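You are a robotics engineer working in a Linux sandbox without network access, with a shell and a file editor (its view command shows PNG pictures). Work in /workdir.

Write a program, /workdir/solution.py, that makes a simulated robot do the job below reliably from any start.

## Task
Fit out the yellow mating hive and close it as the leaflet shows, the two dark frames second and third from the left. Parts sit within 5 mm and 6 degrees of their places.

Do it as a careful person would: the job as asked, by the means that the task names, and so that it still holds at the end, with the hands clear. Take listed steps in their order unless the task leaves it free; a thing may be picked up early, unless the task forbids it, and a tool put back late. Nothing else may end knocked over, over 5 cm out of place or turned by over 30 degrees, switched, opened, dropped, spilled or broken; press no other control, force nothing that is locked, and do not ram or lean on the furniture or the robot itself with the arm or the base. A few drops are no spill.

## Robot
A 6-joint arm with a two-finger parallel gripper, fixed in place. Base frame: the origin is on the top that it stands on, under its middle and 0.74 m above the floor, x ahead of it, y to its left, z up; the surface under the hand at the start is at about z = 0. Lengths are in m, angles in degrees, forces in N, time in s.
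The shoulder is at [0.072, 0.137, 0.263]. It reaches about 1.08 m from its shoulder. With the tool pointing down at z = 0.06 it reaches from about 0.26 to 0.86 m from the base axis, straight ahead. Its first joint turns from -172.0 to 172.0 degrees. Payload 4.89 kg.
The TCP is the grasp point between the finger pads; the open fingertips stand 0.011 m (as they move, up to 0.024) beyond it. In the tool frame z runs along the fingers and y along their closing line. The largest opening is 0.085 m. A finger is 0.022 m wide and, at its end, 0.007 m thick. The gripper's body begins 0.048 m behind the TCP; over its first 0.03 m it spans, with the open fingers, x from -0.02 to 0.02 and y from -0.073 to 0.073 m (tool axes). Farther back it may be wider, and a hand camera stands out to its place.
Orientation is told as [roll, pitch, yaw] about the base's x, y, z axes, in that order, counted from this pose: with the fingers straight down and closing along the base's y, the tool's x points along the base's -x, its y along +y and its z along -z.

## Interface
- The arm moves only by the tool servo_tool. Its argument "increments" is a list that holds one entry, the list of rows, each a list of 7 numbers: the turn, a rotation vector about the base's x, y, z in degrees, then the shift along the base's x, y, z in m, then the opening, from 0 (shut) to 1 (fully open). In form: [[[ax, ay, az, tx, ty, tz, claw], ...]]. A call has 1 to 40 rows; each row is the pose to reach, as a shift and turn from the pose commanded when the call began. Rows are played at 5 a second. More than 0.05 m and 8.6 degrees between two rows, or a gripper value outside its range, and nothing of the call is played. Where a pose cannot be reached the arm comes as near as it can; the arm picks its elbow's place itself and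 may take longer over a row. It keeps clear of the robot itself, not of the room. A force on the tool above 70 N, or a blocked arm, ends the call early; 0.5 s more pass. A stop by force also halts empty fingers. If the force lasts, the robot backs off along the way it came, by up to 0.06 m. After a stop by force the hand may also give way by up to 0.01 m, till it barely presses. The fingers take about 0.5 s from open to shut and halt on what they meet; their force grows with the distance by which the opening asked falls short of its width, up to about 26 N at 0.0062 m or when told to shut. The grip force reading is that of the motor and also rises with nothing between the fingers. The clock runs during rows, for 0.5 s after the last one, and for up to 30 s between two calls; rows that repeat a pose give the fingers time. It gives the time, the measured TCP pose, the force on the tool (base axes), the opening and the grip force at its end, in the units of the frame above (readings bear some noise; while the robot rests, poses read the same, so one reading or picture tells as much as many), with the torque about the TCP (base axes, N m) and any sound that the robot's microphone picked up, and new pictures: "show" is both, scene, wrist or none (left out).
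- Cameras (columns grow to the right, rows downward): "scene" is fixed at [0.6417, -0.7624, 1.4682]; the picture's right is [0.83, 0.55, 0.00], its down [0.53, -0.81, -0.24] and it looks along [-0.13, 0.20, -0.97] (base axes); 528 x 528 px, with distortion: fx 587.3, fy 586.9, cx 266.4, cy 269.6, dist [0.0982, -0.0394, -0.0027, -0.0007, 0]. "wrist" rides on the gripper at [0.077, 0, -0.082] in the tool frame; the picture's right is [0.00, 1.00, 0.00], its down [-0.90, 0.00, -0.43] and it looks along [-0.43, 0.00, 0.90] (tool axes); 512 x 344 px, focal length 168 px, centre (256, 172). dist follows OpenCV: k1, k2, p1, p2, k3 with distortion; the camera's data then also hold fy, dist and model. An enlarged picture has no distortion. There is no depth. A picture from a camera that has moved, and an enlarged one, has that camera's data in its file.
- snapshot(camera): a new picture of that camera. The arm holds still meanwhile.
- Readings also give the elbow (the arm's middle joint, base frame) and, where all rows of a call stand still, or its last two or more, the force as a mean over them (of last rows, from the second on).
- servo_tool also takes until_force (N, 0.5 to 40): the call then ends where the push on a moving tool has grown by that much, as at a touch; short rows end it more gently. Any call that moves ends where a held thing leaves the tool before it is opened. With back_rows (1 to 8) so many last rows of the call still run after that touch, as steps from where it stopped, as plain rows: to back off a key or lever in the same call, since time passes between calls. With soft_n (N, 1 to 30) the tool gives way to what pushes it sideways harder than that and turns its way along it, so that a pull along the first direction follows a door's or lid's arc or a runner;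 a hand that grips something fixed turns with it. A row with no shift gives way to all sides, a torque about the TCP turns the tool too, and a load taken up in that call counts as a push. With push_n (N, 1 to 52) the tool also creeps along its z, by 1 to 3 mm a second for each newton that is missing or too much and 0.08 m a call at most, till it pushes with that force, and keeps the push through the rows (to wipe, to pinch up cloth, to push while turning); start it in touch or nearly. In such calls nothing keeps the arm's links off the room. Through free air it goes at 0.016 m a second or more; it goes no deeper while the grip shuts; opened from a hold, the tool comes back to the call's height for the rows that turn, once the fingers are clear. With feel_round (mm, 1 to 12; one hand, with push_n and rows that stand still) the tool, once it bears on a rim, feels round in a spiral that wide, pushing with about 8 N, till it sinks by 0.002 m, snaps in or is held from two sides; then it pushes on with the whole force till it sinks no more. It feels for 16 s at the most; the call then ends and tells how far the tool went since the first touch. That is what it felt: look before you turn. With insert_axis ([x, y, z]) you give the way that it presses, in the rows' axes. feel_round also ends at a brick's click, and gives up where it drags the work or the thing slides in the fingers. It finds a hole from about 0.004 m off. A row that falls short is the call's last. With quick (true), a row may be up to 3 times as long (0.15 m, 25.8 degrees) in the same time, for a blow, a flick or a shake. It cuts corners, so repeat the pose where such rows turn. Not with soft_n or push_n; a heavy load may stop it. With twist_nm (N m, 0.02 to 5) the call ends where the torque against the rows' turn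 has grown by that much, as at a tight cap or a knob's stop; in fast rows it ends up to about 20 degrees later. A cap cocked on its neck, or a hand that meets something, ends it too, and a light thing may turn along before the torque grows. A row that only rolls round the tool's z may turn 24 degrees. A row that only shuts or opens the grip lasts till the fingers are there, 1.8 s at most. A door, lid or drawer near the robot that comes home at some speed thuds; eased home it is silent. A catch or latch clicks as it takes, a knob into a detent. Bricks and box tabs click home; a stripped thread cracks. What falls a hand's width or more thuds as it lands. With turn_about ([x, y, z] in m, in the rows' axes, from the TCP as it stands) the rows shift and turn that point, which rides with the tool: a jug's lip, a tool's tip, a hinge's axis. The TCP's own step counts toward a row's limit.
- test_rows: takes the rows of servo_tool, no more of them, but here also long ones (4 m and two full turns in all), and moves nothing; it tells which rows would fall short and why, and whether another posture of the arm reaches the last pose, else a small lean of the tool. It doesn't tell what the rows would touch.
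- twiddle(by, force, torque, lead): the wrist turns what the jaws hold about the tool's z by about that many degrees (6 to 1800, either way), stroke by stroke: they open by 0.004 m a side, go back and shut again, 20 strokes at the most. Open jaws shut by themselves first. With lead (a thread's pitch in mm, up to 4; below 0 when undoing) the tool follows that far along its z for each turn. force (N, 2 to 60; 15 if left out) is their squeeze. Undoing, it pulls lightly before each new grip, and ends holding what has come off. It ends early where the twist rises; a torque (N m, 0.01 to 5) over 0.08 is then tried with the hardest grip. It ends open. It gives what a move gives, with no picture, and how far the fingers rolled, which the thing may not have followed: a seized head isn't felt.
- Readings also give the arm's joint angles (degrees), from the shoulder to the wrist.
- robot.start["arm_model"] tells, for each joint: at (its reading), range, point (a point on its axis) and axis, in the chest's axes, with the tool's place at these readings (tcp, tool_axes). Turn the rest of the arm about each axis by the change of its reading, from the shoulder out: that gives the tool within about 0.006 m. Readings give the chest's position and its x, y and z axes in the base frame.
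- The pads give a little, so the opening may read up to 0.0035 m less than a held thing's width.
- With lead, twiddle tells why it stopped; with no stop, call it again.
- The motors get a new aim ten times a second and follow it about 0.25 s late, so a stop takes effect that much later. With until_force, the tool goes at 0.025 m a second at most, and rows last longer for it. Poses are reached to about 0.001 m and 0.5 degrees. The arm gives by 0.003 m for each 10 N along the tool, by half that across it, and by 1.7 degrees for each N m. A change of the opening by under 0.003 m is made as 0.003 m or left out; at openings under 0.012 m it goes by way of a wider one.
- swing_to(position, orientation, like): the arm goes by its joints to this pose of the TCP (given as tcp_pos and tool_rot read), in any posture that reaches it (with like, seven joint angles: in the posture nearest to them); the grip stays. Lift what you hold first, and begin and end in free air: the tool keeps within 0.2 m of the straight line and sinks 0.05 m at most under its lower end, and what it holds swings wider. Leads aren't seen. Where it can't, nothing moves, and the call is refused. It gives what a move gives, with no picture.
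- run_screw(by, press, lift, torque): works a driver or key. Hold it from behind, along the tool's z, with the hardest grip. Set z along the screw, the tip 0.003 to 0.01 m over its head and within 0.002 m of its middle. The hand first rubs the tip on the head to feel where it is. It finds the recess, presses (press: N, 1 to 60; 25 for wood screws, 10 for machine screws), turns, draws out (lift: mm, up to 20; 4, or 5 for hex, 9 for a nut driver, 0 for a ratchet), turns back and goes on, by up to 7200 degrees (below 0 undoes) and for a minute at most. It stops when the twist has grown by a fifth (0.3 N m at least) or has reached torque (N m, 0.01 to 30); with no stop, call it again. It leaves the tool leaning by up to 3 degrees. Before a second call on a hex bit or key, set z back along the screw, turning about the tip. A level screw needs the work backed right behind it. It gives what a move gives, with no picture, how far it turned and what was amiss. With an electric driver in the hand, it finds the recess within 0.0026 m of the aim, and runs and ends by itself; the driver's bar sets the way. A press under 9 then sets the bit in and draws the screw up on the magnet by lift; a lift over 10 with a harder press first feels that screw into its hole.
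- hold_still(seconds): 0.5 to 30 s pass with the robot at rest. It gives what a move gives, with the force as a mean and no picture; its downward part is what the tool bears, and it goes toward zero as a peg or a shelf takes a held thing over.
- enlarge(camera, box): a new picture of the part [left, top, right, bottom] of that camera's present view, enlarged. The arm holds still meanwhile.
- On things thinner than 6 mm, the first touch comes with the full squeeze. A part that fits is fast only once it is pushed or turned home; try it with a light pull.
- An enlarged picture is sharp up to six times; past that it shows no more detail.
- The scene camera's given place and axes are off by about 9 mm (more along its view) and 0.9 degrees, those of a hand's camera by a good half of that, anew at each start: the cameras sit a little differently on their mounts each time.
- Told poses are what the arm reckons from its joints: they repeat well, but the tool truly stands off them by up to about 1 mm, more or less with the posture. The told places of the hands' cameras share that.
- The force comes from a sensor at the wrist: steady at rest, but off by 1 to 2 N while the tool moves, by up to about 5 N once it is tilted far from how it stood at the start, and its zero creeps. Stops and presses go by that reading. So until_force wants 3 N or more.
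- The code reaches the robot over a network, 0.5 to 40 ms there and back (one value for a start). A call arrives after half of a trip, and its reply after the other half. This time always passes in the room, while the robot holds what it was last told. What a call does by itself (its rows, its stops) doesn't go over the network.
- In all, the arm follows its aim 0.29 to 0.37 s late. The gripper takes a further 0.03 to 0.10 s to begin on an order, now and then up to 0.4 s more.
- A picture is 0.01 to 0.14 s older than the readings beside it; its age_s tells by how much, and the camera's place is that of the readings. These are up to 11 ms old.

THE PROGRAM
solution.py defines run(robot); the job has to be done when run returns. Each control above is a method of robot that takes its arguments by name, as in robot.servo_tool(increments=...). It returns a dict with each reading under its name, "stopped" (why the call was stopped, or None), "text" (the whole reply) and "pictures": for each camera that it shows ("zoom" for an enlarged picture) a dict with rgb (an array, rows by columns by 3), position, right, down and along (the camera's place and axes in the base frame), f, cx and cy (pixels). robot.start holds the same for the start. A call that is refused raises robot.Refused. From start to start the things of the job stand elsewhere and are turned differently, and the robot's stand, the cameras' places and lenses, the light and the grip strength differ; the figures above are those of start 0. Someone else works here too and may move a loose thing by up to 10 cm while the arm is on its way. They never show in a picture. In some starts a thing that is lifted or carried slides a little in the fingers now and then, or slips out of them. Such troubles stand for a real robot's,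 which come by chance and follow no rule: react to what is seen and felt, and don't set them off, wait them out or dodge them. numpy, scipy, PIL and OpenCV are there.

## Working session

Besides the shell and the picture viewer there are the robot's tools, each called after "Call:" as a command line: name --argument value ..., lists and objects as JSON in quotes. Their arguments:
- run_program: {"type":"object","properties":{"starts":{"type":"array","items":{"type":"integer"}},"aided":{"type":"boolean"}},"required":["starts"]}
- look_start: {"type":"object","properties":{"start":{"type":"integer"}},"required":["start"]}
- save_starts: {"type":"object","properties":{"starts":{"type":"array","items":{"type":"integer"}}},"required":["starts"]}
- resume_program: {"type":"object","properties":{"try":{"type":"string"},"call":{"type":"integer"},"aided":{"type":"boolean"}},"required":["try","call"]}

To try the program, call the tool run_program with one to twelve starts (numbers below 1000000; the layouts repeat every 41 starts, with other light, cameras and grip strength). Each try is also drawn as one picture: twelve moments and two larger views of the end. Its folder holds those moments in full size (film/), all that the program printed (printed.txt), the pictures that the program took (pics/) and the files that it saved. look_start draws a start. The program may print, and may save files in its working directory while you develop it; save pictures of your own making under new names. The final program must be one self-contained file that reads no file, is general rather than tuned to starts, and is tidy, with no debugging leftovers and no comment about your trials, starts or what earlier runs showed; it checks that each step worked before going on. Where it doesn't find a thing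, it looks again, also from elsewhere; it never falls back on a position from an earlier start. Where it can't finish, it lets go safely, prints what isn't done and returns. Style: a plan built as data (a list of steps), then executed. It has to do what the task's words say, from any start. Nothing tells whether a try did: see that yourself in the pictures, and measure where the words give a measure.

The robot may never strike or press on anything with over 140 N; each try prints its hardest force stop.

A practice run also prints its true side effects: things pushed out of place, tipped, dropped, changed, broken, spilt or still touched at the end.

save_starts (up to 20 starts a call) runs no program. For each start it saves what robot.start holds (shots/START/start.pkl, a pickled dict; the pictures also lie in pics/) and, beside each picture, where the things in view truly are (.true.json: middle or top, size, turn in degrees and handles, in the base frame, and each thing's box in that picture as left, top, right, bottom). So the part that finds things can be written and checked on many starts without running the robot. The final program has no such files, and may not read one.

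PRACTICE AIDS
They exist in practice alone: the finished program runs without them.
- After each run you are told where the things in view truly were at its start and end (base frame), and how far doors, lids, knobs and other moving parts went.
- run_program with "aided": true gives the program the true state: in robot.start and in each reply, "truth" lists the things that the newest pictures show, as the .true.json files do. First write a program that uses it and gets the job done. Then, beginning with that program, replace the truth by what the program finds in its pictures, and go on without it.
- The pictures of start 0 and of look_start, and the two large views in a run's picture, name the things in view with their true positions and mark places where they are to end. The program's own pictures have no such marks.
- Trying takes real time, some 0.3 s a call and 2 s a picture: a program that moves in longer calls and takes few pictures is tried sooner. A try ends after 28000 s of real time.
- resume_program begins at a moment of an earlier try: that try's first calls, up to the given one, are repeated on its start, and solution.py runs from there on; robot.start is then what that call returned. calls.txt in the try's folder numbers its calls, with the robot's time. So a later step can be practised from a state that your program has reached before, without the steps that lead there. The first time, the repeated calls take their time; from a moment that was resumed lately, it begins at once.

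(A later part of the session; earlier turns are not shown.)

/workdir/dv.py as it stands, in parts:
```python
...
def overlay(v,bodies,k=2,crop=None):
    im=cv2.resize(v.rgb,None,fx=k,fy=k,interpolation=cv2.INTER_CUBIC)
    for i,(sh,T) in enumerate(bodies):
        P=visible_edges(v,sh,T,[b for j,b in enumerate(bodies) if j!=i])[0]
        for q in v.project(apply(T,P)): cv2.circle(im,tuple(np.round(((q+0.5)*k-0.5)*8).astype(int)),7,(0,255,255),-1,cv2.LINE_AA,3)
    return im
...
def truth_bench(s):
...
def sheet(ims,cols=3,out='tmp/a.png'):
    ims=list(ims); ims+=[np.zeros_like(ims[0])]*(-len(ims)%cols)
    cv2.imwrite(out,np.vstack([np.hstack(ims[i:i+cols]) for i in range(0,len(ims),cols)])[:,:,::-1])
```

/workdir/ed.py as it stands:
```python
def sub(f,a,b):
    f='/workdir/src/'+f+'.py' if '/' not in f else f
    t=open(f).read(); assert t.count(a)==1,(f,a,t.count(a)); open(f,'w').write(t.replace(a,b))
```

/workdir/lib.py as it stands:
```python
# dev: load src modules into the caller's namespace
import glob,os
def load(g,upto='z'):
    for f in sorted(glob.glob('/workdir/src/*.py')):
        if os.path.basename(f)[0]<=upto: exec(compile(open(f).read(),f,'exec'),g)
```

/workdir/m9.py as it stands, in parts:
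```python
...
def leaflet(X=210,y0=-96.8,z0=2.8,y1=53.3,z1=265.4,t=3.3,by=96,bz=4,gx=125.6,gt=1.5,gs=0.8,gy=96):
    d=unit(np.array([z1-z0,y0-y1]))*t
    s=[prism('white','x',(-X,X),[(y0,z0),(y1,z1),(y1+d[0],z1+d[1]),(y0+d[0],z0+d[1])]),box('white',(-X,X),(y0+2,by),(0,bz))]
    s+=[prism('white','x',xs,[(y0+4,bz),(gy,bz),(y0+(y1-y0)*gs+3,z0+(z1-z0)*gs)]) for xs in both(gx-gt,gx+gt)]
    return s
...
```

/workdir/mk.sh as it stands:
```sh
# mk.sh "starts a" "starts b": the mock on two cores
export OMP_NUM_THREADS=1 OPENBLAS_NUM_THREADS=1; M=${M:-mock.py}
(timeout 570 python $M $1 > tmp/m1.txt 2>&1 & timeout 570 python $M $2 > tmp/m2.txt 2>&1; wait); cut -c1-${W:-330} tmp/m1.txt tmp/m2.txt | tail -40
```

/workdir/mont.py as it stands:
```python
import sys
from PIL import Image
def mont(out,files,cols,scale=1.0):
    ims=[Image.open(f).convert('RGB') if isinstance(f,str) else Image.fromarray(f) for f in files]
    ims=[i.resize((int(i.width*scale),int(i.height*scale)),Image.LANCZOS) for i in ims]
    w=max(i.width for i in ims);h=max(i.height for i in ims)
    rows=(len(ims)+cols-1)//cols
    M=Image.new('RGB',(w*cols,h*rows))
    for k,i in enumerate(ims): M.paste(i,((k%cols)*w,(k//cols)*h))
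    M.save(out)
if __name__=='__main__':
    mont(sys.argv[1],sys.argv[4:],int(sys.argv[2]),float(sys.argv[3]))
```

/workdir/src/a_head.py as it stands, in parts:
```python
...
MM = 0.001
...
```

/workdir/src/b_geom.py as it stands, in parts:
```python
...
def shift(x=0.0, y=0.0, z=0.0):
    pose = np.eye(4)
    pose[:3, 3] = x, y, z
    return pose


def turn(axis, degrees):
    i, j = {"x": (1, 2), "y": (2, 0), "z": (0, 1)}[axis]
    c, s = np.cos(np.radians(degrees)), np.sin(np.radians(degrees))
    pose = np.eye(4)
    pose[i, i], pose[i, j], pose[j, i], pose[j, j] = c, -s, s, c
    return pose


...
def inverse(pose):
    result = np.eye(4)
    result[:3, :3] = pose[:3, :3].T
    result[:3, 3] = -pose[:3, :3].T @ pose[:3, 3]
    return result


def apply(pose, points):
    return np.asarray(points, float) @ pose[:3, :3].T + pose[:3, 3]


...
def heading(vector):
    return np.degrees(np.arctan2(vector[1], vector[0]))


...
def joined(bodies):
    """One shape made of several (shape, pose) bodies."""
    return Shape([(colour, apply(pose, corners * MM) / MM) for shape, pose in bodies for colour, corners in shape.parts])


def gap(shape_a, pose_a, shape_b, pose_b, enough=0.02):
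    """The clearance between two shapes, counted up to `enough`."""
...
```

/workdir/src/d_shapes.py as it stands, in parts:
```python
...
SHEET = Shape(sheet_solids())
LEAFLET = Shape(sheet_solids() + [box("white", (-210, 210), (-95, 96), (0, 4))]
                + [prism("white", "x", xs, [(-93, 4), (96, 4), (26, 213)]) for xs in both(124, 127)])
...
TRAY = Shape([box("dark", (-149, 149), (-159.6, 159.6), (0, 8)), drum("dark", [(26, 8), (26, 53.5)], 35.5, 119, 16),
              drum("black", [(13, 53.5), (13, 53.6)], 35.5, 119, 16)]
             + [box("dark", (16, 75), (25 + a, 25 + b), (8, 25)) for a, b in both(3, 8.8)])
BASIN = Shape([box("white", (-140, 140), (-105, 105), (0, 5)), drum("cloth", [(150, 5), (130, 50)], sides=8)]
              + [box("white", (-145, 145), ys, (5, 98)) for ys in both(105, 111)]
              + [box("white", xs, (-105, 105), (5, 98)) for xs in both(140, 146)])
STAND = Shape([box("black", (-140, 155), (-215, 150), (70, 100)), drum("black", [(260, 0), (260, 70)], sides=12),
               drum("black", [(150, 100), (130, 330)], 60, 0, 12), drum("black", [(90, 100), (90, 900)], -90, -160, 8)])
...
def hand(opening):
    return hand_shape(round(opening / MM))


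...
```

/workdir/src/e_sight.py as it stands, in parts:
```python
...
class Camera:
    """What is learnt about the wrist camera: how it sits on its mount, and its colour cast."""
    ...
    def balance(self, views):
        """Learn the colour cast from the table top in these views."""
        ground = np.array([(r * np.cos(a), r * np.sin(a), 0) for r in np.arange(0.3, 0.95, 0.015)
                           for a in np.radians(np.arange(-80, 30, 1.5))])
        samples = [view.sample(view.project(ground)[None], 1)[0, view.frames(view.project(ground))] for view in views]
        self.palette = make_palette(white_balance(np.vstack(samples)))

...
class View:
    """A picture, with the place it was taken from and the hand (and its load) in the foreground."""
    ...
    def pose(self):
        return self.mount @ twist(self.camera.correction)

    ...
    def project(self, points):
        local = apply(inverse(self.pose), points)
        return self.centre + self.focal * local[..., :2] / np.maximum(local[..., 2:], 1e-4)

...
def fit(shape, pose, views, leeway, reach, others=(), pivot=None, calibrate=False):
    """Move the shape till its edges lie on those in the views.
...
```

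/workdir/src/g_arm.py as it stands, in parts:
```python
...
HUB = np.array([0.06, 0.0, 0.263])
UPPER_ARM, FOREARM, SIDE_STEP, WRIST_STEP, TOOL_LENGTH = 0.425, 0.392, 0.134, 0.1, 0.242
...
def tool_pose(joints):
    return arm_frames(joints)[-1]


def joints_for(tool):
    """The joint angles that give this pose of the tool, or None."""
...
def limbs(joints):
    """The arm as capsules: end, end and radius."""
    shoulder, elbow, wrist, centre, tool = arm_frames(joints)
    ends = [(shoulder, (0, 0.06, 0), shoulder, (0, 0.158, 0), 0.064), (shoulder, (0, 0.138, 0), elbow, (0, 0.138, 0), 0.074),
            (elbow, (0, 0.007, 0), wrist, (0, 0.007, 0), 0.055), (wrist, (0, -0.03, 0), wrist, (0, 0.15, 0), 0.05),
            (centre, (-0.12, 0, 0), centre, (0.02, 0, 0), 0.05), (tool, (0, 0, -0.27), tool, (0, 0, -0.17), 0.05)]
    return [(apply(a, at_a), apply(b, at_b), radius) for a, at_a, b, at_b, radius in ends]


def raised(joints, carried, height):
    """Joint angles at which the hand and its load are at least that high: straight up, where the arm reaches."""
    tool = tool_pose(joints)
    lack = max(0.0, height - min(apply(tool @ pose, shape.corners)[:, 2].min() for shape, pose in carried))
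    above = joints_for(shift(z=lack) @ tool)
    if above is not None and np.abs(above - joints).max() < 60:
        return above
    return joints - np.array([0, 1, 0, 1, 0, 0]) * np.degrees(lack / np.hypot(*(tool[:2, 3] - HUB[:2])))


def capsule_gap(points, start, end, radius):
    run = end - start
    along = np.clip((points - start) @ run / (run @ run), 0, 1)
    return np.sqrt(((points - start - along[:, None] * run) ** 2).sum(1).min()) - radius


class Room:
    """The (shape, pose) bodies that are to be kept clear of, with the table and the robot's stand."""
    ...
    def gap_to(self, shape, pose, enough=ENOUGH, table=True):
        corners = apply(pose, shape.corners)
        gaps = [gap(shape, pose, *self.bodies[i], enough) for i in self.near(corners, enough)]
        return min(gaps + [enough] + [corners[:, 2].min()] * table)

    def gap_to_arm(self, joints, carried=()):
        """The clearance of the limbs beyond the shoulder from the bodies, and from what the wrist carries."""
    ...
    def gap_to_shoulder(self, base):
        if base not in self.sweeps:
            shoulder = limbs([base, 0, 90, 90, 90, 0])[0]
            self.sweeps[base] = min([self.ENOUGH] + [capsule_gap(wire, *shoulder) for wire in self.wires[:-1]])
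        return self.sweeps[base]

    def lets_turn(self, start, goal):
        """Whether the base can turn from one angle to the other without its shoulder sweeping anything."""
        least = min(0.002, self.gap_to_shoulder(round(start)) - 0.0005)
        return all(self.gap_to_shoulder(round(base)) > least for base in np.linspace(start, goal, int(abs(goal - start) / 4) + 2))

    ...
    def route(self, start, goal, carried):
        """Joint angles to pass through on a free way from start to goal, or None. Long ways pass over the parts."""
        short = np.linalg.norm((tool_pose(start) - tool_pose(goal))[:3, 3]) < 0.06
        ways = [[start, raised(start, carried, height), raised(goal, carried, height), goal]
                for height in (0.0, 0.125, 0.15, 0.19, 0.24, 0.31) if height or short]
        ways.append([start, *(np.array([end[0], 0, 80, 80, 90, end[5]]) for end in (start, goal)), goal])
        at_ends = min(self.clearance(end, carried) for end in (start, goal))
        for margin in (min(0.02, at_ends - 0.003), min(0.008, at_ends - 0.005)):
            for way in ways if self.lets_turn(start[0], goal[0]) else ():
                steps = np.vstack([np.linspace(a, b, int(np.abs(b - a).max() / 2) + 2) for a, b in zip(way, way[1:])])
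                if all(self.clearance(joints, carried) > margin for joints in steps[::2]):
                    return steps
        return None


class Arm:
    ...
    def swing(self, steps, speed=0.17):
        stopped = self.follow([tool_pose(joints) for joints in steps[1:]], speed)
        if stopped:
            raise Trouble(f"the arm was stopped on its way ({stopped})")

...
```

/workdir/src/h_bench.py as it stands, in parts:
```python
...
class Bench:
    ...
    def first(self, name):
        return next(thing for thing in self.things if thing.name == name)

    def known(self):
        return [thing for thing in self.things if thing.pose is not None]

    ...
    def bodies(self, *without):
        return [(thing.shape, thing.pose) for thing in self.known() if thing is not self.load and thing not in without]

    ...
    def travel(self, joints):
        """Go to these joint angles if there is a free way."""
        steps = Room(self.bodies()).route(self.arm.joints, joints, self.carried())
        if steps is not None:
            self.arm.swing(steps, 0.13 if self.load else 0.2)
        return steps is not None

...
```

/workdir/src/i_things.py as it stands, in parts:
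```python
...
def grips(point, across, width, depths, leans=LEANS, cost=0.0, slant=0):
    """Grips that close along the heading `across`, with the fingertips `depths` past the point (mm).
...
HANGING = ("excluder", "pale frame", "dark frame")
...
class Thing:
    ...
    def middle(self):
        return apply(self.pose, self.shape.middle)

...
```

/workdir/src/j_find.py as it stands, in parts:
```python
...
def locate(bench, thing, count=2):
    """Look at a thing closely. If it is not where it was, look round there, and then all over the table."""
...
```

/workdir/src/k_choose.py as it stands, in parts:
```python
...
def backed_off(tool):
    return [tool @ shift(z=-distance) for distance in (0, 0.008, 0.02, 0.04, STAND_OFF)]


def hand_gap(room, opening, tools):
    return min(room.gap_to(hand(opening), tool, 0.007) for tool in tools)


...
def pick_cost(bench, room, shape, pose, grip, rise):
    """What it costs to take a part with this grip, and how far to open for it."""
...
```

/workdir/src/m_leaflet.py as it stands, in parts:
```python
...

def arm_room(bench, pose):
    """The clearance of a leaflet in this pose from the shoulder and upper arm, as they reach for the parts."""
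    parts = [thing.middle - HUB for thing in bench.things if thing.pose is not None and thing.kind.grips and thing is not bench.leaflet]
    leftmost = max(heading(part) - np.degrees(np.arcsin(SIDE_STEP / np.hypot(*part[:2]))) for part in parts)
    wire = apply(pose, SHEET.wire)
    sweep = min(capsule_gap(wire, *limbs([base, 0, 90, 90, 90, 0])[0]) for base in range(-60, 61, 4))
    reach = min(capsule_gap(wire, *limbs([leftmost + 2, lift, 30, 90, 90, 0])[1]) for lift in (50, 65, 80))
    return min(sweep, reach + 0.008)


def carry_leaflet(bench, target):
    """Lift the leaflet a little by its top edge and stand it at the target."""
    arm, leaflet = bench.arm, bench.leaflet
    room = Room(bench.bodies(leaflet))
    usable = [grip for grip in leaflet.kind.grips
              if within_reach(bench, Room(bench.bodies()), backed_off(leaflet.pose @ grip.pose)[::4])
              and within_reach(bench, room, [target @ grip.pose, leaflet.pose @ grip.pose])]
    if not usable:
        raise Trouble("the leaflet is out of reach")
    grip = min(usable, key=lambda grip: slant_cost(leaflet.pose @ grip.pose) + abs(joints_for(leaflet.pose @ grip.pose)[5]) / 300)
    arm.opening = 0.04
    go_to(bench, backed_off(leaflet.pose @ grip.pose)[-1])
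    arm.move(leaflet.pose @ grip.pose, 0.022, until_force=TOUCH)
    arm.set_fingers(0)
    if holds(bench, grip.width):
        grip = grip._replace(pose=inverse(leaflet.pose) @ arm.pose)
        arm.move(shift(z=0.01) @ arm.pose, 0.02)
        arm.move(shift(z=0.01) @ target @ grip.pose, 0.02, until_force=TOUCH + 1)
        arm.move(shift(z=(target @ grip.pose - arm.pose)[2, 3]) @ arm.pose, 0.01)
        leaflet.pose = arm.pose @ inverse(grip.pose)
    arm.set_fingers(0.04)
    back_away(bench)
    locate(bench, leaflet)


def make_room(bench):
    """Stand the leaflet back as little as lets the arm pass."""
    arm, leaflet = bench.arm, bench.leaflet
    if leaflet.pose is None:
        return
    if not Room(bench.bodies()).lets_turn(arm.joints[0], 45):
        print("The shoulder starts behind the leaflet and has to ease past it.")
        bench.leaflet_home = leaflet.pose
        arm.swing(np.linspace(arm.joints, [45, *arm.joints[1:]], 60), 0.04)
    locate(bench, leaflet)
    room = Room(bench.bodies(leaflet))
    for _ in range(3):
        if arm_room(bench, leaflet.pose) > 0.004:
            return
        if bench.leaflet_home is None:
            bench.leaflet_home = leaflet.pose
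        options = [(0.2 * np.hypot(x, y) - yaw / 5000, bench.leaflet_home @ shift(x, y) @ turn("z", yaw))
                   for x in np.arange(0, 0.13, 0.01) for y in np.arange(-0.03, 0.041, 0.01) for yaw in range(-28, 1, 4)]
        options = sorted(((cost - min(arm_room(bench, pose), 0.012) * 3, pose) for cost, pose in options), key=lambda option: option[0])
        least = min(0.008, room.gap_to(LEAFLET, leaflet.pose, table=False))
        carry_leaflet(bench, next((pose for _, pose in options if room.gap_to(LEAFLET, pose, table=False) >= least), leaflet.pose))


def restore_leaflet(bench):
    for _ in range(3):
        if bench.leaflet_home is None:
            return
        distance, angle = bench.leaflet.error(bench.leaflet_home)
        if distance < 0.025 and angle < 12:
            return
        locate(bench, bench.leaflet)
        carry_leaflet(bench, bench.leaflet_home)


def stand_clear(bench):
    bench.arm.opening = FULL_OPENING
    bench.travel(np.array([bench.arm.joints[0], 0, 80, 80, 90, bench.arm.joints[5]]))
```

```bash
cd /workdir && cat dv.py ed.py lg.sh ev.sh resume.py vw.py build.py; cat t17.py; ls runs | tail -20
```

```text
# dev helpers on top of src
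import lib,pickle,glob,json,time,sys; lib.load(globals())
from mont import mont
np.set_printoptions(precision=3,suppress=True,linewidth=160)
NAMES={'mating hive body':HIVE,'pale wax frame':PALE_FRAME,'dark comb frame':DARK_FRAME,'bee candy block':CANDY,'entrance slide':SLIDE,'hive feeder':FEEDER,'queen excluder':EXCLUDER,'crown board':CROWN,'queen cage':CAGE,'feed hole cork':CORK,'hive roof':ROOF,'mating hive leaflet':LEAFLET}
def tpose(t):
    sh=NAMES[t['name']]
    return shift(*t['centre'])@turn('z',t['yaw'])@turn('x',t['tilt'] if 'slide' in t['name'] else 0)@shift(*-sh.middle)
def tool(l):
    T=shift(*l['tcp']); T[:3,:3]=Rotation.from_euler('xyz',l['rot'],degrees=True).as_matrix()@np.diag([-1.,1,-1]); return T
def getviews(s,cam):
    L=pickle.load(open(f'runs/007_start{s}/log.pkl','rb'))
    V=[]
    for l in L[2:]:
        v=View(l['pic'],cam,[(hand(l['width']),tool(l))]); v.tag=l['tag']; v.truth=l['truth']; V.append(v)
    cam.balance(V[:3])
    tr=[t for t in L[0]['truth'] if t['name'] in NAMES]
    for l in L[1:]:
        for n in NAMES:
            a=[t for t in l['truth'] if t['name']==n]
            if len(a)>sum(t['name']==n for t in tr): tr=[t for t in tr if t['name']!=n]+a
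    return V,tr
def overlay(v,bodies,k=2,crop=None):
    im=cv2.resize(v.rgb,None,fx=k,fy=k,interpolation=cv2.INTER_CUBIC)
    for i,(sh,T) in enumerate(bodies):
        P=visible_edges(v,sh,T,[b for j,b in enumerate(bodies) if j!=i])[0]
        for q in v.project(apply(T,P)): cv2.circle(im,tuple(np.round(((q+0.5)*k-0.5)*8).astype(int)),7,(0,255,255),-1,cv2.LINE_AA,3)
    return im
def labels(v,bodies,st=2):
    U,W=np.meshgrid(np.arange(0,v.size[0],st),np.arange(0,v.size[1],st)); px=np.column_stack([U.ravel(),W.ravel()])
    rays=unit(np.column_stack([(px-v.centre)/v.focal,np.ones(len(px))]))@v.pose[:3,:3].T; o=v.pose[:3,3]
    best=np.full(len(px),np.inf); lab=np.full(len(px),-1); who=np.full(len(px),-1); up=np.zeros(len(px))
    for i,(sh,T) in enumerate(list(bodies)+v.foreground):
        near=np.where(np.linalg.norm(np.cross(rays,apply(T,sh.middle)-o),axis=1)<sh.radius)[0]
        for a in range(0,len(near),5000):
            n=near[a:a+5000]; r,f=sh.cast(apply(inverse(T),o),rays[n]@T[:3,:3]); ok=r<best[n]
            best[n[ok]]=r[ok]; lab[n[ok]]=sh.colours[f[ok]]; who[n[ok]]=i; up[n[ok]]=sh.planes[f[ok],:3]@T[2,:3]
    G=o+rays*(-o[2]/np.minimum(rays[:,2],-1e-6))[:,None]
    return lab.reshape(U.shape),who.reshape(U.shape),up.reshape(U.shape),G.reshape(*U.shape,3),v.rgb[::st,::st]
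import re
def survey(s,run='011'):
    L,tr=pickle.load(open(f'runs/{run}_start{s}/log.pkl','rb')); cam=Camera(L[0]["pic"])
    V=[View(l['pic'],cam,[(hand(0.085),l['tool']),(STAND,np.eye(4)),(UPPER_LIMB,arm_frames(l['q'])[1])]) for l in L]; cam.balance(V)
    return V,[t for t in tr if t['name'] in NAMES],L
KN={'mating hive body':'hive','pale wax frame':'pale frame','dark comb frame':'dark frame','bee candy block':'candy block','entrance slide':'entrance slide','hive feeder':'feeder','queen excluder':'excluder','crown board':'crown board','queen cage':'queen cage','feed hole cork':'cork','hive roof':'roof','mating hive leaflet':'leaflet'}
def truth_bench(s):
    st=pickle.load(open(f'shots/{s}/start.pkl','rb'))
    class Rb: start=st
    b=Bench(Rb()); T=json.load(open(glob.glob(f'shots/{s}/pics/*scene.true.json')[0])); T=T if isinstance(T,list) else T['things']
    for t in T:
        if t['name'] in KN:
            th=[x for x in b.things if x.name==KN[t['name']] and x.pose is None][0]; th.pose=tpose(t)
    ex=b.first('excluder').pose; b.first('frame rack').pose=shift(*ex[:2,3])@turn('z',heading(ex[:3,0]))@shift(0.0225)
    # board: guess from the parts that stand on it
    on=[x.middle[:2] for x in b.things if x.name in('feeder','candy block','queen cage','crown board')]
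    a=45 if s not in(0,8) else 0
    b.first('parts board').pose=shift(*(np.mean(on,0)+[0.02,0]))@turn('z',a); b.first('parts board').shape=Shape([box("dark", (-149, 149), (-159.6, 159.6), (0, 8))])
    return b
_runs={}
def runlog(run):
    if run not in _runs: _runs[run]=pickle.load(open(f'runs/{run}/log.pkl','rb'))
    return _runs[run]
def bench_of(S):
    class Rb: start=dict(pictures=dict(wrist=dict(rgb=np.zeros((344,512,3)),f=S['focal'])),grip_width=S['width'],tcp_pos=[0,0,0],tool_rot=[0,0,0],**{'joint angles':np.insert(S['joints'],2,0)})
    b=Bench(Rb()); b.arm.pose=S['tool']; b.arm.opening=S['opening']
    for n,p,s in S['things']:
        t=[t for t in b.things if t.name==n and not hasattr(t,'_set')][0]; t._set=1; t.pose,t.seat=p,s
    b.hive.looks=joined([(HIVE,np.eye(4))]+[(t.shape,t.seat) for t in b.things if t.seat is not None])
    b.camera.correction=S['corr'].copy()
    if S['gains'] is not None: b.camera.palette=make_palette(S['gains'])
    b.load=None if S['load'] is None else b.things[S['load']]; b.load_pose,b.load_width=S['load_pose'],S['load_width']; b.leaflet_home=S['home']
    return b
def replay(run,ids):
    """bench at the last of these pictures, and the views"""
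    L=runlog(run)[0]; b=bench_of(L[ids[-1]]['state']); V=[]
    for i in ids:
        l=L[i]; S=l['state']; fg=[(hand(S['opening'] if S['load'] is None else max(S['width'],0)),S['tool'])]
        if S['load'] is not None: fg.append((KINDS[S['things'][S['load']][0]].shape,S['tool']@S['load_pose']))
        m=l['mount']; v=View(dict(rgb=cv2.imdecode(l['png'],1),f=l['f'],cx=l['centre'][0]+.5,cy=l['centre'][1]+.5,position=m[:3,3],right=m[:3,0],down=m[:3,1],along=m[:3,2]),b.camera,fg+[(STAND,np.eye(4)),(UPPER_LIMB,arm_frames(S['joints'])[1])])
        v.truth=l['truth']; v.id=i; V.append(v)
    return b,V
def sheet(ims,cols=3,out='tmp/a.png'):
    ims=list(ims); ims+=[np.zeros_like(ims[0])]*(-len(ims)%cols)
    cv2.imwrite(out,np.vstack([np.hstack(ims[i:i+cols]) for i in range(0,len(ims),cols)])[:,:,::-1])
def sub(f,a,b):
    f='/workdir/src/'+f+'.py' if '/' not in f else f
    t=open(f).read(); assert t.count(a)==1,(f,a,t.count(a)); open(f,'w').write(t.replace(a,b))
# lg.sh RUN FROMSTEP TOSTEP : condensed log
awk -v a=$2 -v b=$3 '/ STEP /{s=$5} s>=a && s<=b' runs/$1/log.txt | grep -v -e '  pic ' -e ' > ' | grep -v -E 'servo [0-9]+ \[[^]]*\]  z [0-9.]+ F \[[^]]*\] w [0-9.]+ g 0 $' | sed -e 's/STOP stopped in row \([0-9]*\): the force on the tool changed.*got/TOUCH\1/' -e "s/{'until_force': \([0-9.]*\)}/u\1/" -e 's/  */ /g' | cut -c1-190
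# ev.sh RUN...: the events of runs
for r in "$@"; do echo "== $r"; grep -E 'MOVED|TROUBLE|heard|leant|short|False|REST|left the|STOP [^s]|above 70|blocked' runs/$r/log.txt | sed -e 's/  */ /g' -e 's/STOP stopped in row \([0-9]*\): the force on the tool changed.*got/TOUCH\1/' -e 's/; the commanded pose is now the measured one//'| cut -c1-170 | head -${N:-14}; grep -E ' load ' runs/$r/log.txt | awk '{for(i=1;i<=NF;i++) if($i=="moved"){x=$(i+1);sub(/\[/,"",x);z=$(i+3);sub(/\]/,"",z); if(x*x+z*z>9) print}}' | sed 's/  */ /g' | cut -c1-170; done
# resume.py RUN STEP [STOP]: build solution.py that goes on from that step of that run
import sys,pickle,os
run,step=sys.argv[1],int(sys.argv[2])
S=[s for s in pickle.load(open(f'runs/{run}/log.pkl','rb'))[1] if s['step']==step][0]
open('tmp/res.py','w').write('_D.resume=%r\n_D.stop=%s\n'%(pickle.dumps(S,2),sys.argv[3] if len(sys.argv)>3 else None))
os.system('python build.py exp/log.py tmp/res.py'); print('call',S['n'])
# vw.py RUN id id ... : contact sheet of logged pictures (id with 'o' suffix: overlay of believed poses)
from dv import *
ims=[]
for a in sys.argv[2:]:
    b,V=replay(sys.argv[1],[int(a.rstrip('o'))]); v=V[0]
    im=v.rgb.copy()
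    if a.endswith('o'):
        B=b.bodies()+([(b.load.shape,b.arm.pose@b.load_pose)] if b.load else []); im=cv2.resize(overlay(v,B,2),tuple(v.size),interpolation=cv2.INTER_AREA)
    im=cv2.resize(im,(512,344)); cv2.putText(im,a,(4,16),0,0.55,(255,0,255),2); ims.append(im)
sheet(ims,3 if len(ims)!=4 else 2)
# build.py [tail.py ...]: src modules (+ dev tails) -> solution.py
import glob,sys
txt=''.join(open(f).read() for f in sorted(glob.glob('/workdir/src/*.py')))
for f in sys.argv[1:]: txt+='\n\n'+open(f).read()
open('/workdir/solution.py','w').write(txt); compile(txt,'solution.py','exec'); print(txt.count('\n'),'lines')
# furnishings of the saved starts, from their scene pictures
from dv import *
out={}
for s in range(27):
    st=pickle.load(open(f'shots/{s}/start.pkl','rb')); p=dict(st['pictures']['scene']); j=json.load(open(f'shots/{s}/pics/000_scene.json'))
    K=np.array([[p['f'],0,p['cx']],[0,p.get('fy',p['f']),p['cy']],[0,0,1]]); 
    if p.get('dist') is not None: p['rgb']=cv2.undistort(p['rgb'],K,np.array(p['dist'],float),None,np.array([[p['f'],0,p['cx']],[0,p['f'],p['cy']],[0,0,1]]))
    cam=Camera(p); v=View(p,cam,[(STAND,np.eye(4))]); cam.balance([v]); tb=truth_bench(s)
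    cam.certainty=np.diag(np.array([9*MM]*3+[0.016]*3)**-2.)
    for reach in (0.025,0.008):
        sh=joined([(t.shape,t.pose) for t in tb.known() if t.name in('hive','roof','crown board','feeder','candy block')]); fit(sh,np.eye(4),[v],[.05]*6,reach,calibrate=True)
    r={}; a=0 if s in(0,8) else 45
    tb.first('parts board').pose=None; tb.first('frame rack').pose=None
    for name,c,span in (('basin',(0.9,0.06) if a==0 else (0.585,0.62),0.08),('parts board',(0.775,-0.42) if a==0 else (0.85,0.2),0.1),('leaflet',(0.3,0.32),0.1)):
        th=tb.first(name); th.shape=KINDS[name].shape
        if th.pose is not None: continue
        G=[shift(c[0]+dx,c[1]+dy)@turn('z',a+f) for dx in(-.05,-.02,0.01,.04) for dy in (-.06,-.03,0,.03,.06) for f in ((0,180) if name=='parts board' else (0,))]
        m=best_of([judge(tb,th,g,[v],0.02) for g in G]); th.pose=r[name]=m.pose
        print(s if name=='basin' else '',name[:5],'%.2f'%m.quality,np.round(m.pose[:2,3]*1e3),round(heading(m.pose[:3,0])),end=' ')
    print(flush=True); out[s]=r
pickle.dump(out,open('tmp/furn.pkl','wb'))
008_start9
009_start9
010_start18
011_start0
011_start1
011_start10
011_start13
011_start15
011_start18
011_start20
011_start24
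012_start24
013_start24
014_start24
015_start0
015_start13
016_start0
016_start1
016_start13
016_start18
```

View /workdir/shots/9/pics/000_scene.png

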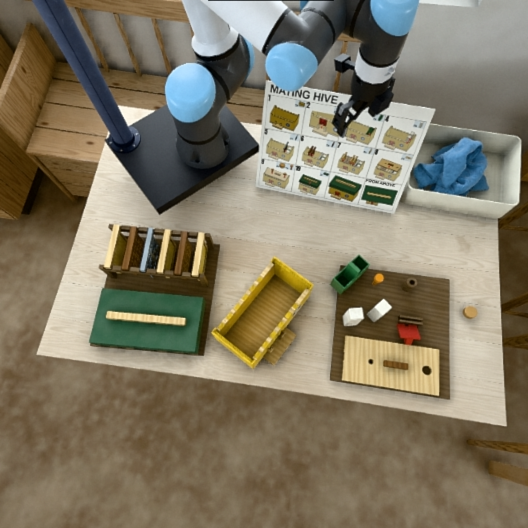

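```bash
cd /workdir && python - <<'E'
from ed import sub
sub('d_shapes','(-140, 155), (-215, 150), (70, 100)','(-140, 153), (-217, 137), (65, 97)')
E
cat > t18.py <<'E'
from dv import *
F=pickle.load(open('tmp/furn.pkl','rb'))
def mk(s):
    tb=truth_bench(s)
    for n,T in F[s].items(): tb.first(n).pose=shift(*T[:2,3])@turn('z',heading(T[:3,0]))
    tb.first('parts board').shape=TRAY
    return tb
if __name__=='__main__':
  for s in range(27):
    b=mk(s); L=b.leaflet.pose; room=Room(b.bodies(b.leaflet))
    wire=apply(L,SHEET.wire)
    parts = [thing.middle - HUB for thing in b.things if thing.pose is not None and thing.kind.grips and thing is not b.leaflet]
    leftmost = max(heading(part) - np.degrees(np.arcsin(SIDE_STEP / np.hypot(*part[:2]))) for part in parts)
    sw=[min(capsule_gap(wire,*limbs([base,0,90,90,90,0])[0]) for base in range(-60,61,4))]
    re_=[capsule_gap(wire,*limbs([leftmost+2,l,30,90,90,0])[1]) for l in (35,50,65,80)]
    d=inverse(L)@b.first('basin').pose
    print(s,'L',np.round(L[:2,3]*1e3),'%.0f'%heading(L[:3,0]),'sweep %.0f'%(sw[0]*1e3),'left %.0f'%leftmost,np.round(np.array(re_)*1e3),'basin',np.round(d[:2,3]*1e3),'%.0f'%heading(d[:3,0]),'gaps stand %.0f basin %.0f'%(gap(LEAFLET,L,STAND,np.eye(4),.1)*1e3,gap(LEAFLET,L,BASIN,b.first('basin').pose,.1)*1e3),'q0 %.0f'%b.arm.joints[0])
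E
python t18.py
```

```text
0 L [421.  24.] -12 sweep -21 left -28 [ 15.   0. -16. -29.] basin [460. 130.] 11 gaps stand 41 basin 100 q0 -5
1 L [295. 257.] 49 sweep -62 left 14 [  3. -12. -30. -54.] basin [462.  -8.] -4 gaps stand 23 basin 100 q0 28
2 L [305. 262.] 39 sweep -45 left 20 [ 13.  -7. -31. -57.] basin [489.  89.] 5 gaps stand 9 basin 100 q0 29
3 L [299. 295.] 44 sweep -30 left 20 [ 22.   2. -24. -50.] basin [349.  13.] 2 gaps stand 15 basin -2 q0 24
4 L [327. 287.] 37 sweep -12 left 16 [ 34.  12. -13. -36.] basin [398.  85.] 10 gaps stand 22 basin 33 q0 3
5 L [300. 345.] 46 sweep 12 left 21 [ 52.  29.   4. -16.] basin [444.  15.] -1 gaps stand 30 basin 86 q0 28
6 L [344. 315.] 39 sweep 15 left 15 [ 56.  33.   6. -17.] basin [379.  66.] 6 gaps stand 39 basin 18 q0 9
7 L [308. 349.] 53 sweep 5 left 18 [ 50.  25.  -4. -31.] basin [432. -35.] -9 gaps stand 41 basin 62 q0 10
8 L [414.  42.] 1 sweep -52 left -28 [ -4. -19. -39. -59.] basin [477.   4.] -2 gaps stand 51 basin 100 q0 -4
9 L [304. 282.] 41 sweep -33 left 12 [  6.  -9. -27. -41.] basin [359.  47.] -1 gaps stand 12 basin 1 q0 22
10 L [300. 313.] 46 sweep -17 left 15 [ 23.   4. -17. -34.] basin [407. -12.] 2 gaps stand 20 basin 48 q0 6
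11 L [306. 291.] 44 sweep -31 left 21 [ 27.   5. -23. -53.] basin [426.  24.] 0 gaps stand 21 basin 69 q0 27
12 L [346. 309.] 40 sweep 9 left 14 [ 53.  28.  -0. -26.] basin [379.  65.] 5 gaps stand 42 basin 19 q0 25
13 L [316. 328.] 43 sweep 8 left 18 [ 48.  26.   2. -19.] basin [443.  14.] 2 gaps stand 28 basin 83 q0 -46
14 L [325. 274.] 36 sweep -21 left 15 [ 24.   5. -19. -39.] basin [397. 107.] 7 gaps stand 18 basin 37 q0 7
15 L [287. 357.] 41 sweep 33 left 22 [66. 47. 27. 11.] basin [441.  37.] 4 gaps stand 26 basin 79 q0 -43
16 L [297. 359.] 42 sweep 34 left 22 [69. 48. 25.  7.] basin [434.  33.] 2 gaps stand 32 basin 75 q0 14
17 L [312. 271.] 36 sweep -28 left 19 [ 21.   1. -23. -45.] basin [369.  96.] 12 gaps stand 9 basin 8 q0 31
18 L [271. 237.] 56 sweep -63 left 12 [  6.  -5. -24. -53.] basin [438. -52.] -8 gaps stand 8 basin 69 q0 31
19 L [319. 300.] 43 sweep -16 left 17 [ 32.  10. -16. -42.] basin [352.  31.] 2 gaps stand 26 basin -2 q0 20
20 L [287. 249.] 52 sweep -63 left 19 [ 14.   1. -16. -47.] basin [471. -23.] -8 gaps stand 24 basin 100 q0 33
21 L [289. 265.] 52 sweep -62 left 18 [ 12.  -4. -23. -51.] basin [447. -32.] -8 gaps stand 26 basin 78 q0 15
22 L [293. 262.] 52 sweep -63 left 18 [ 15.  -1. -20. -49.] basin [411. -24.] -6 gaps stand 28 basin 44 q0 29
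23 L [318. 297.] 39 sweep -10 left 17 [ 33.  12. -11. -31.] basin [413.  57.] 7 gaps stand 19 basin 46 q0 14
24 L [300. 395.] 46 sweep 60 left 20 [89. 69. 48. 30.] basin [407. -15.] -2 gaps stand 55 basin 49 q0 -8
25 L [335. 287.] 52 sweep -36 left 16 [ 45.  20. -11. -47.] basin [406. -12.] -8 gaps stand 56 basin 36 q0 -4
26 L [304. 287.] 38 sweep -20 left 16 [ 19.   2. -17. -33.] basin [422.  86.] 1 gaps stand 7 basin 64 q0 10
```

```bash
cd /workdir && python - <<'E'
from ed import sub
t=open('src/m_leaflet.py').read()
a=t.index('def arm_room'); b=t.index('def carry_leaflet'); c=t.index('def make_room'); d=t.index('def restore_leaflet')
new1='''def arm_space(bench):
    """Capsules that the shoulder and the upper arm fill, as the arm turns and reaches for the parts."""
    parts = [thing.middle - HUB for thing in bench.known() if thing.kind.grips and thing is not bench.leaflet]
    leftmost = max(heading(part) - np.degrees(np.arcsin(SIDE_STEP / np.hypot(*part[:2]))) for part in parts)
    return ([limbs([base, 0, 90, 90, 90, 0])[0] for base in range(-60, 31, 5)]
            + [limbs([leftmost + 2, lift, 30, 90, 90, 0])[1] for lift in (50, 70)])


def arm_room(space, pose):
    """The clearance of a leaflet in this pose from that space."""
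    corner = apply(pose, SHEET.wire[(SHEET.wire[:, 0] < 0) & (SHEET.wire[:, 2] > 0.18)])
    return min(capsule_gap(corner, *capsule) for capsule in space)


def roomier_stance(bench, space):
    """The nearest pose out of the arm's way that the leaflet can be carried to; failing that, the roomiest."""
    leaflet, room = bench.leaflet, Room(bench.bodies(bench.leaflet))
    least = min(0.005, room.gap_to(LEAFLET, leaflet.pose, table=False) - 0.001)

    def pose_at(x, y, yaw, share=1.0):
        return leaflet.pose @ shift(share * x, share * y) @ turn("z", share * yaw)

    def cost(option):
        return np.hypot(*option[:2]) + abs(option[2]) / 1000 - 15 * min(arm_room(space, pose_at(*option)), 0.012)

    options = itertools.product(np.arange(-0.01, 0.13, 0.005), np.arange(-0.03, 0.071, 0.01), range(-28, 9, 4))
    for option in sorted(options, key=cost):
        if all(room.gap_to(LEAFLET, shift(z=lift) @ pose_at(*option, share), table=False) > least - slack
               for share, lift, slack in ((1, 0, 0), (0.25, 0.01, 0.003), (0.5, 0.01, 0.003), (0.75, 0.01, 0.003))):
            return pose_at(*option)
    return leaflet.pose


'''
new2='''def ease_past(bench, base):
    """Turn the arm's base slowly, for a leaflet that the shoulder cannot keep clear of."""
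    print("The shoulder has to ease past the leaflet.")
    upright = np.array([bench.arm.joints[0], 0, 80, 80, 90, bench.arm.joints[5]])
    bench.travel(upright)
    bench.arm.swing(np.linspace(upright, [base, *upright[1:]], 60), 0.04)


def make_room(bench):
    """Stand the leaflet back as little as lets the arm pass."""
    leaflet = bench.leaflet
    if leaflet.pose is None:
        return
    bench.leaflet_home, space = leaflet.pose, arm_space(bench)
    if not Room(bench.bodies()).lets_turn(bench.arm.joints[0], 45):
        ease_past(bench, 45)
    locate(bench, leaflet)
    for _ in range(3):
        present = arm_room(space, leaflet.pose)
        target = leaflet.pose if present > 0.005 else roomier_stance(bench, space)
        if arm_room(space, target) < present + 0.003:
            break
        carry_leaflet(bench, target)
    if not Room(bench.bodies()).lets_turn(bench.arm.joints[0], -60):
        ease_past(bench, -60)
        bench.shoulder_eased = True


'''
open('src/m_leaflet.py','w').write(t[:a]+new1+t[b:c]+new2+t[d:])
sub('g_arm','elbow, (0, 0.138, 0), 0.074)','elbow, (0, 0.138, 0), 0.062)')
E
cat > t19.py <<'E'
from t18 import *
for s in map(int,sys.argv[1:]):
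    b=mk(s); sp=arm_space(b); t=time.time(); r=arm_room(sp,b.leaflet.pose)
    if r>0.005: print(s,'ok',round(r*1e3)); continue
    T=roomier_stance(b,sp); d=inverse(b.leaflet.pose)@T
    print(s,'room %.0f -> %.0f'%(r*1e3,arm_room(sp,T)*1e3),np.round(d[:2,3]*1e3),round(heading(d[:3,0])),'gaps stand %.0f basin %.0f'%(gap(LEAFLET,T,STAND,np.eye(4),.1)*1e3,gap(LEAFLET,T,BASIN,b.first('basin').pose,.1)*1e3),'%.0fs'%(time.time()-t),flush=True)
E
M=t19.py bash mk.sh "$(seq -s' ' 0 13)" "$(seq -s' ' 14 26)"
```

```text
0 room -21 -> 16 [0. 0.] -12 gaps stand 38 basin 100 1s
1 room -61 -> 13 [40. 10.] -20 gaps stand 5 basin 39 2s
2 room -45 -> 16 [30. 10.] -12 gaps stand 7 basin 73 1s
3 room -29 -> 14 [0. 0.] -16 gaps stand 5 basin -1 1s
4 room -12 -> 20 [0. 0.] -12 gaps stand 9 basin 24 1s
5 ok 8
6 ok 9
7 room -2 -> 18 [0. 0.] -8 gaps stand 35 basin 75 1s
8 room -52 -> 17 [0. 0.] -24 gaps stand 32 basin 100 1s
9 room -32 -> 14 [ 0. 60.] -4 gaps stand 10 basin 1 2s
10 room -17 -> 13 [0. 0.] -12 gaps stand 8 basin 29 2s
11 room -31 -> 20 [10. -0.] -16 gaps stand 6 basin 34 1s
12 room 2 -> 13 [0. 0.] -4 gaps stand 35 basin 13 1s
13 ok 6
14 room -21 -> 24 [0. 0.] -16 gaps stand 5 basin 24 1s
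15 ok 33
16 ok 31
17 room -27 -> -5 [ 0. 70.] 8 gaps stand 6 basin 5 3s
18 room -62 -> 5 [90. 70.] -8 gaps stand 17 basin 5 2s
19 room -16 -> 14 [0. 0.] -12 gaps stand 12 basin -1 1s
20 room -63 -> 12 [50. -0.] -24 gaps stand 5 basin 38 2s
21 room -62 -> 18 [40.  0.] -24 gaps stand 5 basin 28 1s
22 room -63 -> 13 [45. 60.] -12 gaps stand 11 basin 9 2s
23 room -10 -> 23 [0. 0.] -12 gaps stand 8 basin 33 1s
24 ok 54
25 room -36 -> 15 [0. 0.] -24 gaps stand 16 basin 23 1s
26 room -20 -> 13 [15. -0.] -8 gaps stand 8 basin 35 1s
```

```bash
cd /workdir && python - <<'E'
from ed import sub
sub('m_leaflet','np.arange(-0.03, 0.071, 0.01), range(-28, 9, 4))','np.arange(-0.03, 0.101, 0.01), range(-24, 9, 4))')
sub('m_leaflet','''def ease_past(bench, base):
    """Turn the arm's base slowly, for a leaflet that the shoulder cannot keep clear of."""
    print("The shoulder has to ease past the leaflet.")
    upright = np.array([bench.arm.joints[0], 0, 80, 80, 90, bench.arm.joints[5]])
    bench.travel(upright)
    bench.arm.swing(np.linspace(upright, [base, *upright[1:]], 60), 0.04)
''','''def ease_past(bench, *bases):
    """Turn the arm's base slowly to these angles, if the shoulder cannot keep clear of the leaflet on the way."""
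    if not Room(bench.bodies()).lets_turn(bench.arm.joints[0], bases[0]):
        print("The shoulder has to ease past the leaflet.")
        bench.travel(upright(bench.arm.joints))
        for base in bases:
            bench.arm.swing(np.linspace(bench.arm.joints, [base, *bench.arm.joints[1:]], 60), 0.04)
        locate(bench, bench.leaflet)
''')
sub('m_leaflet','''    if not Room(bench.bodies()).lets_turn(bench.arm.joints[0], 45):
        ease_past(bench, 45)
''','''    ease_past(bench, 45)
''')
sub('m_leaflet','''    if not Room(bench.bodies()).lets_turn(bench.arm.joints[0], -60):
        ease_past(bench, -60)
        bench.shoulder_eased = True
''','''    ease_past(bench, -60, 45)
''')
sub('m_leaflet','bench.travel(np.array([bench.arm.joints[0], 0, 80, 80, 90, bench.arm.joints[5]]))','bench.travel(upright(bench.arm.joints))')
sub('m_leaflet','distance < 0.025 and angle < 12','distance < 0.025 and angle < 18')
sub('g_arm','*(np.array([end[0], 0, 80, 80, 90, end[5]]) for end in (start, goal)), goal]','upright(start), upright(goal), goal]')
sub('g_arm','def raised(joints','''def upright(joints):
    """Joint angles with the same turn of base and wrist, and the hand high over the table."""
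    return np.array([joints[0], 0, 80, 80, 90, joints[5]])


def raised(joints''')
sub('g_arm','least = min(0.002, self.gap_to_shoulder(round(start)) - 0.0005)','least = min(-0.007, self.gap_to_shoulder(round(start)) - 0.0005)')
E
M=t19.py bash mk.sh "17 18" "22 20"; bash mk.sh "0 9 17 19" "8 18 3 1"
```

```text
17 room -27 -> -5 [ 0. 70.] 8 gaps stand 6 basin 5 3s
18 room -62 -> 10 [90. 80.] -8 gaps stand 17 basin 6 2s
22 room -63 -> 13 [45. 60.] -12 gaps stand 11 basin 9 1s
20 room -63 -> 12 [50. -0.] -24 gaps stand 5 basin 38 1s
0: L(0,0,-12) ent* 6.2(5,59,o12,d9) exc 3.3(11,11,o7,d4) Trying again: no free way was found for the arm.|exc 3.3(11,11,o7,d4) dar 4.2(21,21,o7,d9) Trying again: no way was found to take the pale frame.|Trying again: no way was found to take the pale frame.|Trying again: no way was found to take the pale frame.|Trying again: no 
9: L(0,60,-4) ent* 2.7(23,29,o12) [high 210]L(4,-60,4) OK robot 725s calls 228 pics 117 cpu 42s
17: L(0,70,8) L(-10,10,-8) ent* 4.6(8,45,o7,d4) [high 210]L(11,-79,-0) OK robot 743s calls 242 pics 119 cpu 35s
19: L(0,0,-12) ent* 3.0(8,45,o12,d2) [high 210]OK robot 685s calls 210 pics 113 cpu 33s
8: L(0,0,-24) ent* 2.3(1,29,o12) exc 3.3(11,11,o7,d4) dar 4.2(21,21,o7,d9) Trying again: no way was found to take the pale frame.|Trying again: no way was found to take the pale frame.|Trying again: no way was found to take the pale frame.|Trying again: no way was found to take the pale frame.|Trying again: no way was found to t
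18: L(90,80,-8) ent* 6.0(23,29,o7) [high 210][high 210]L(-78,-92,8) OK robot 713s calls 222 pics 117 cpu 33s
3: L(0,0,-16) ent* 4.3(17,29,o7,d4) [high 210]OK robot 702s calls 223 pics 113 cpu 38s
1: L(40,10,-20) can# 0.0(0,0,o12)32s ent* 3.0(28,30,o7) [high 233][high 210]L(-34,-23,20) OK robot 746s calls 240 pics 124 cpu 63s
```

```bash
cd /workdir && cat > t20.py <<'E'
from t18 import *
s=int(sys.argv[1]); b=mk(s)
rack=b.first('frame rack'); ex=b.first('excluder').pose; H=[t.middle for t in b.known() if t.name in HANGING]
rack.pose=shift(*np.mean(H,0)[:2])@turn('z',heading(ex[:3,0]))
if apply(inverse(rack.pose),b.first('roof').middle)[1]>0: rack.pose=rack.pose@turn('z',180)
b.leaflet.pose=None
for th in b.things:
    if th.name not in HANGING: continue
    print(th.name,np.round(th.middle*1e3))
    room=Room(b.bodies(th))
    for g in th.kind.grips[:14]:
        tool=th.pose@g.pose; T=[tool,backed_off(tool)[-1],shift(z=.11)@tool]; J=[joints_for(t) for t in T]
        if any(j is None for j in J): print('   none',[j is None for j in J]); continue
        gl=[]
        for j in J:
            L=limbs(j); tp=tool_pose(j)
            gl.append([round(1e3*min([capsule_gap(w,*l) for w in room.wires[:-1]]+[.099])) for l in L[1:]]+['S']+[round(1e3*capsule_gap(room.wires[-1],*l)) for l in L[2:]]+['H']+[round(1e3*capsule_gap(apply(tp,hand(.04).wire),*l)) for l in L[1:3]])
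        if th.middle[0]<0.1: print('  ',np.round(J[0]),gl[0],[round(room.gap_to_arm(j,[(hand(.04),np.eye(4))])*1e3) for j in J],'hand %.0f'%(1e3*hand_gap(room,.03,backed_off(tool))),pick_cost(b,room,th.shape,th.pose,g,.11))
E
python t20.py 0
```

```text
excluder [ 125. -330.   57.]
   none [True, True, True]
   none [True, True, True]
   none [True, True, True]
   none [True, True, False]
   none [True, True, True]
   none [True, True, True]
   none [True, True, True]
   none [True, True, True]
   none [True, True, True]
pale frame [  35. -322.   60.]
   [-119.   -3.  150.  147.   90.  -24.] [99, 99, 99, 99, 99, 'S', -34, -47, 95, 110, 'H', 124, 78] [-47, -47, -47] hand 7 (inf, None)
   [-119.   -3.  150.  147.   90.  156.] [99, 99, 99, 99, 99, 'S', -34, -47, 95, 110, 'H', 192, 98] [-47, -47, -47] hand 7 (inf, None)
   none [True, False, False]
   none [True, False, False]
   [-115.    3.  141.  132.   94.  -20.] [99, 99, 99, 99, 99, 'S', -23, -32, 109, 141, 'H', 156, 70] [-32, -22, -32] hand 6 (inf, None)
   [-115.    3.  141.  132.   94.  160.] [99, 99, 99, 99, 99, 'S', -23, -32, 109, 141, 'H', 224, 92] [-32, -22, -32] hand 6 (inf, None)
   none [True, True, False]
   none [True, True, False]
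   [-113.    8.  133.  121.   97.  -17.] [99, 99, 99, 99, 99, 'S', -15, 12, 128, 167, 'H', 178, 66] [-15, -11, -15] hand 6 (inf, None)
   [-113.    8.  133.  121.   97.  163.] [99, 99, 99, 99, 99, 'S', -15, 12, 128, 167, 'H', 243, 89] [-15, -11, -15] hand 6 (inf, None)
   none [True, True, True]
   none [True, True, True]
   [-112.   14.  126.  110.   99.  -14.] [99, 99, 99, 99, 99, 'S', -9, 62, 157, 192, 'H', 199, 64] [-9, -5, -9] hand 5 (inf, None)
   [-112.   14.  126.  110.   99.  166.] [99, 99, 99, 99, 99, 'S', -9, 62, 157, 192, 'H', 260, 86] [-9, -5, -9] hand 5 (inf, None)
pale frame [ 170. -334.   60.]
   none [True, True, True]
   none [True, True, True]
   none [True, True, True]
   none [True, True, False]
   none [True, True, True]
   none [True, True, True]
   none [True, True, True]
   none [True, True, True]
   none [True, True, True]
pale frame [ 260. -341.   60.]
   none [True, True, True]
dark frame [ 215. -337.   60.]
   none [True, True, True]
   none [True, False, True]
   none [True, True, True]
   none [True, True, True]
   none [True, True, False]
   none [True, True, False]
   none [True, True, True]
dark frame [  80. -326.   60.]
   [-111.   -2.  149.  147.   90.  -16.] [99, 99, 99, 99, 99, 'S', -6, -34, 113, 143, 'H', 129, 80] [-34, -34, -34] hand 7 (inf, None)
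   [-111.   -2.  149.  147.   90.  164.] [99, 99, 99, 99, 99, 'S', -6, -34, 113, 143, 'H', 197, 98] [-34, -34, -34] hand 7 (inf, None)
   none [True, False, False]
   none [True, False, False]
   [-108.    3.  140.  131.   93.  -13.] [99, 99, 99, 99, 99, 'S', 1, -7, 137, 169, 'H', 160, 76] [-7, 3, -7] hand 6 (inf, None)
   [-108.    3.  140.  131.   93.  167.] [99, 99, 99, 99, 99, 'S', 1, -7, 137, 169, 'H', 229, 94] [-7, 3, -7] hand 6 (inf, None)
   none [True, True, False]
   none [True, True, False]
   [-107.    8.  133.  120.   94.  -11.] [99, 99, 99, 99, 99, 'S', 6, 36, 154, 192, 'H', 181, 74] [6, 8, 6] hand 6 (np.float64(0.10476370102517751), 0.03)
   [-107.    8.  133.  120.   94.  169.] [99, 99, 99, 99, 99, 'S', 6, 36, 154, 192, 'H', 247, 92] [6, 8, 6] hand 6 (np.float64(0.10476370102517751), 0.03)
   none [True, True, True]
   none [True, True, True]
   [-106.   14.  126.  109.   96.   -9.] [99, 99, 99, 99, 99, 'S', 9, 81, 180, 213, 'H', 202, 73] [9, 12, 9] hand 5 (np.float64(0.15848838814296184), 0.03)
   none [True, True, True]
```

View /workdir/start0/pics/000_scene.png

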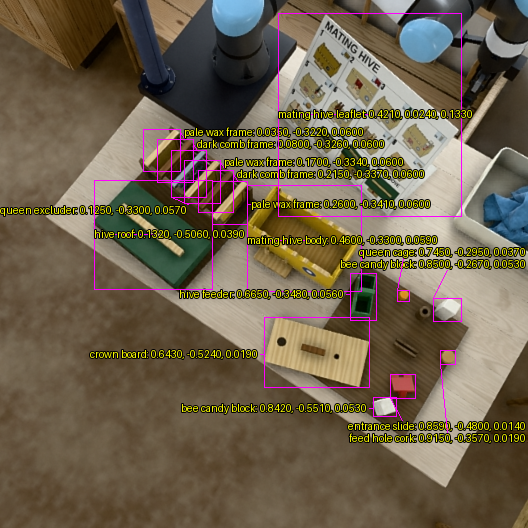

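```bash
cd /workdir && cat > t21.py <<'E'
from dv import *
ims=[]
for s in (0,8,9,18,24,13):
    st=pickle.load(open(f'shots/{s}/start.pkl','rb')); p=dict(st['pictures']['scene'])
    K=np.array([[p['f'],0,p['cx']],[0,p.get('fy',p['f']),p['cy']],[0,0,1]]); 
    if p.get('dist') is not None: p['rgb']=cv2.undistort(p['rgb'],K,np.array(p['dist'],float),None,np.array([[p['f'],0,p['cx']],[0,p['f'],p['cy']],[0,0,1]]))
    cam=Camera(p); v=View(p,cam,[(STAND,np.eye(4))]); cam.balance([v]); tb=truth_bench(s)
    cam.certainty=np.diag(np.array([9*MM]*3+[0.016]*3)**-2.)
    for reach in (0.025,0.008):
        sh=joined([(t.shape,t.pose) for t in tb.known() if t.name in('hive','roof','crown board','feeder','candy block')]); fit(sh,np.eye(4),[v],[.05]*6,reach,calibrate=True)
    v.rgb=(255*(v.rgb/255.)**0.6).astype(np.uint8)
    im=overlay(v,[(STAND,np.eye(4))],3); c=(v.project(np.array([-.02,-.08,0.15]))*3).astype(int)
    x0=np.clip(c[0]-260,0,im.shape[1]-520); y0=np.clip(c[1]-260,0,im.shape[0]-520); ims.append(im[y0:y0+520,x0:x0+520])
sheet(ims)
E
python t21.py
```

```text
(no output)
```

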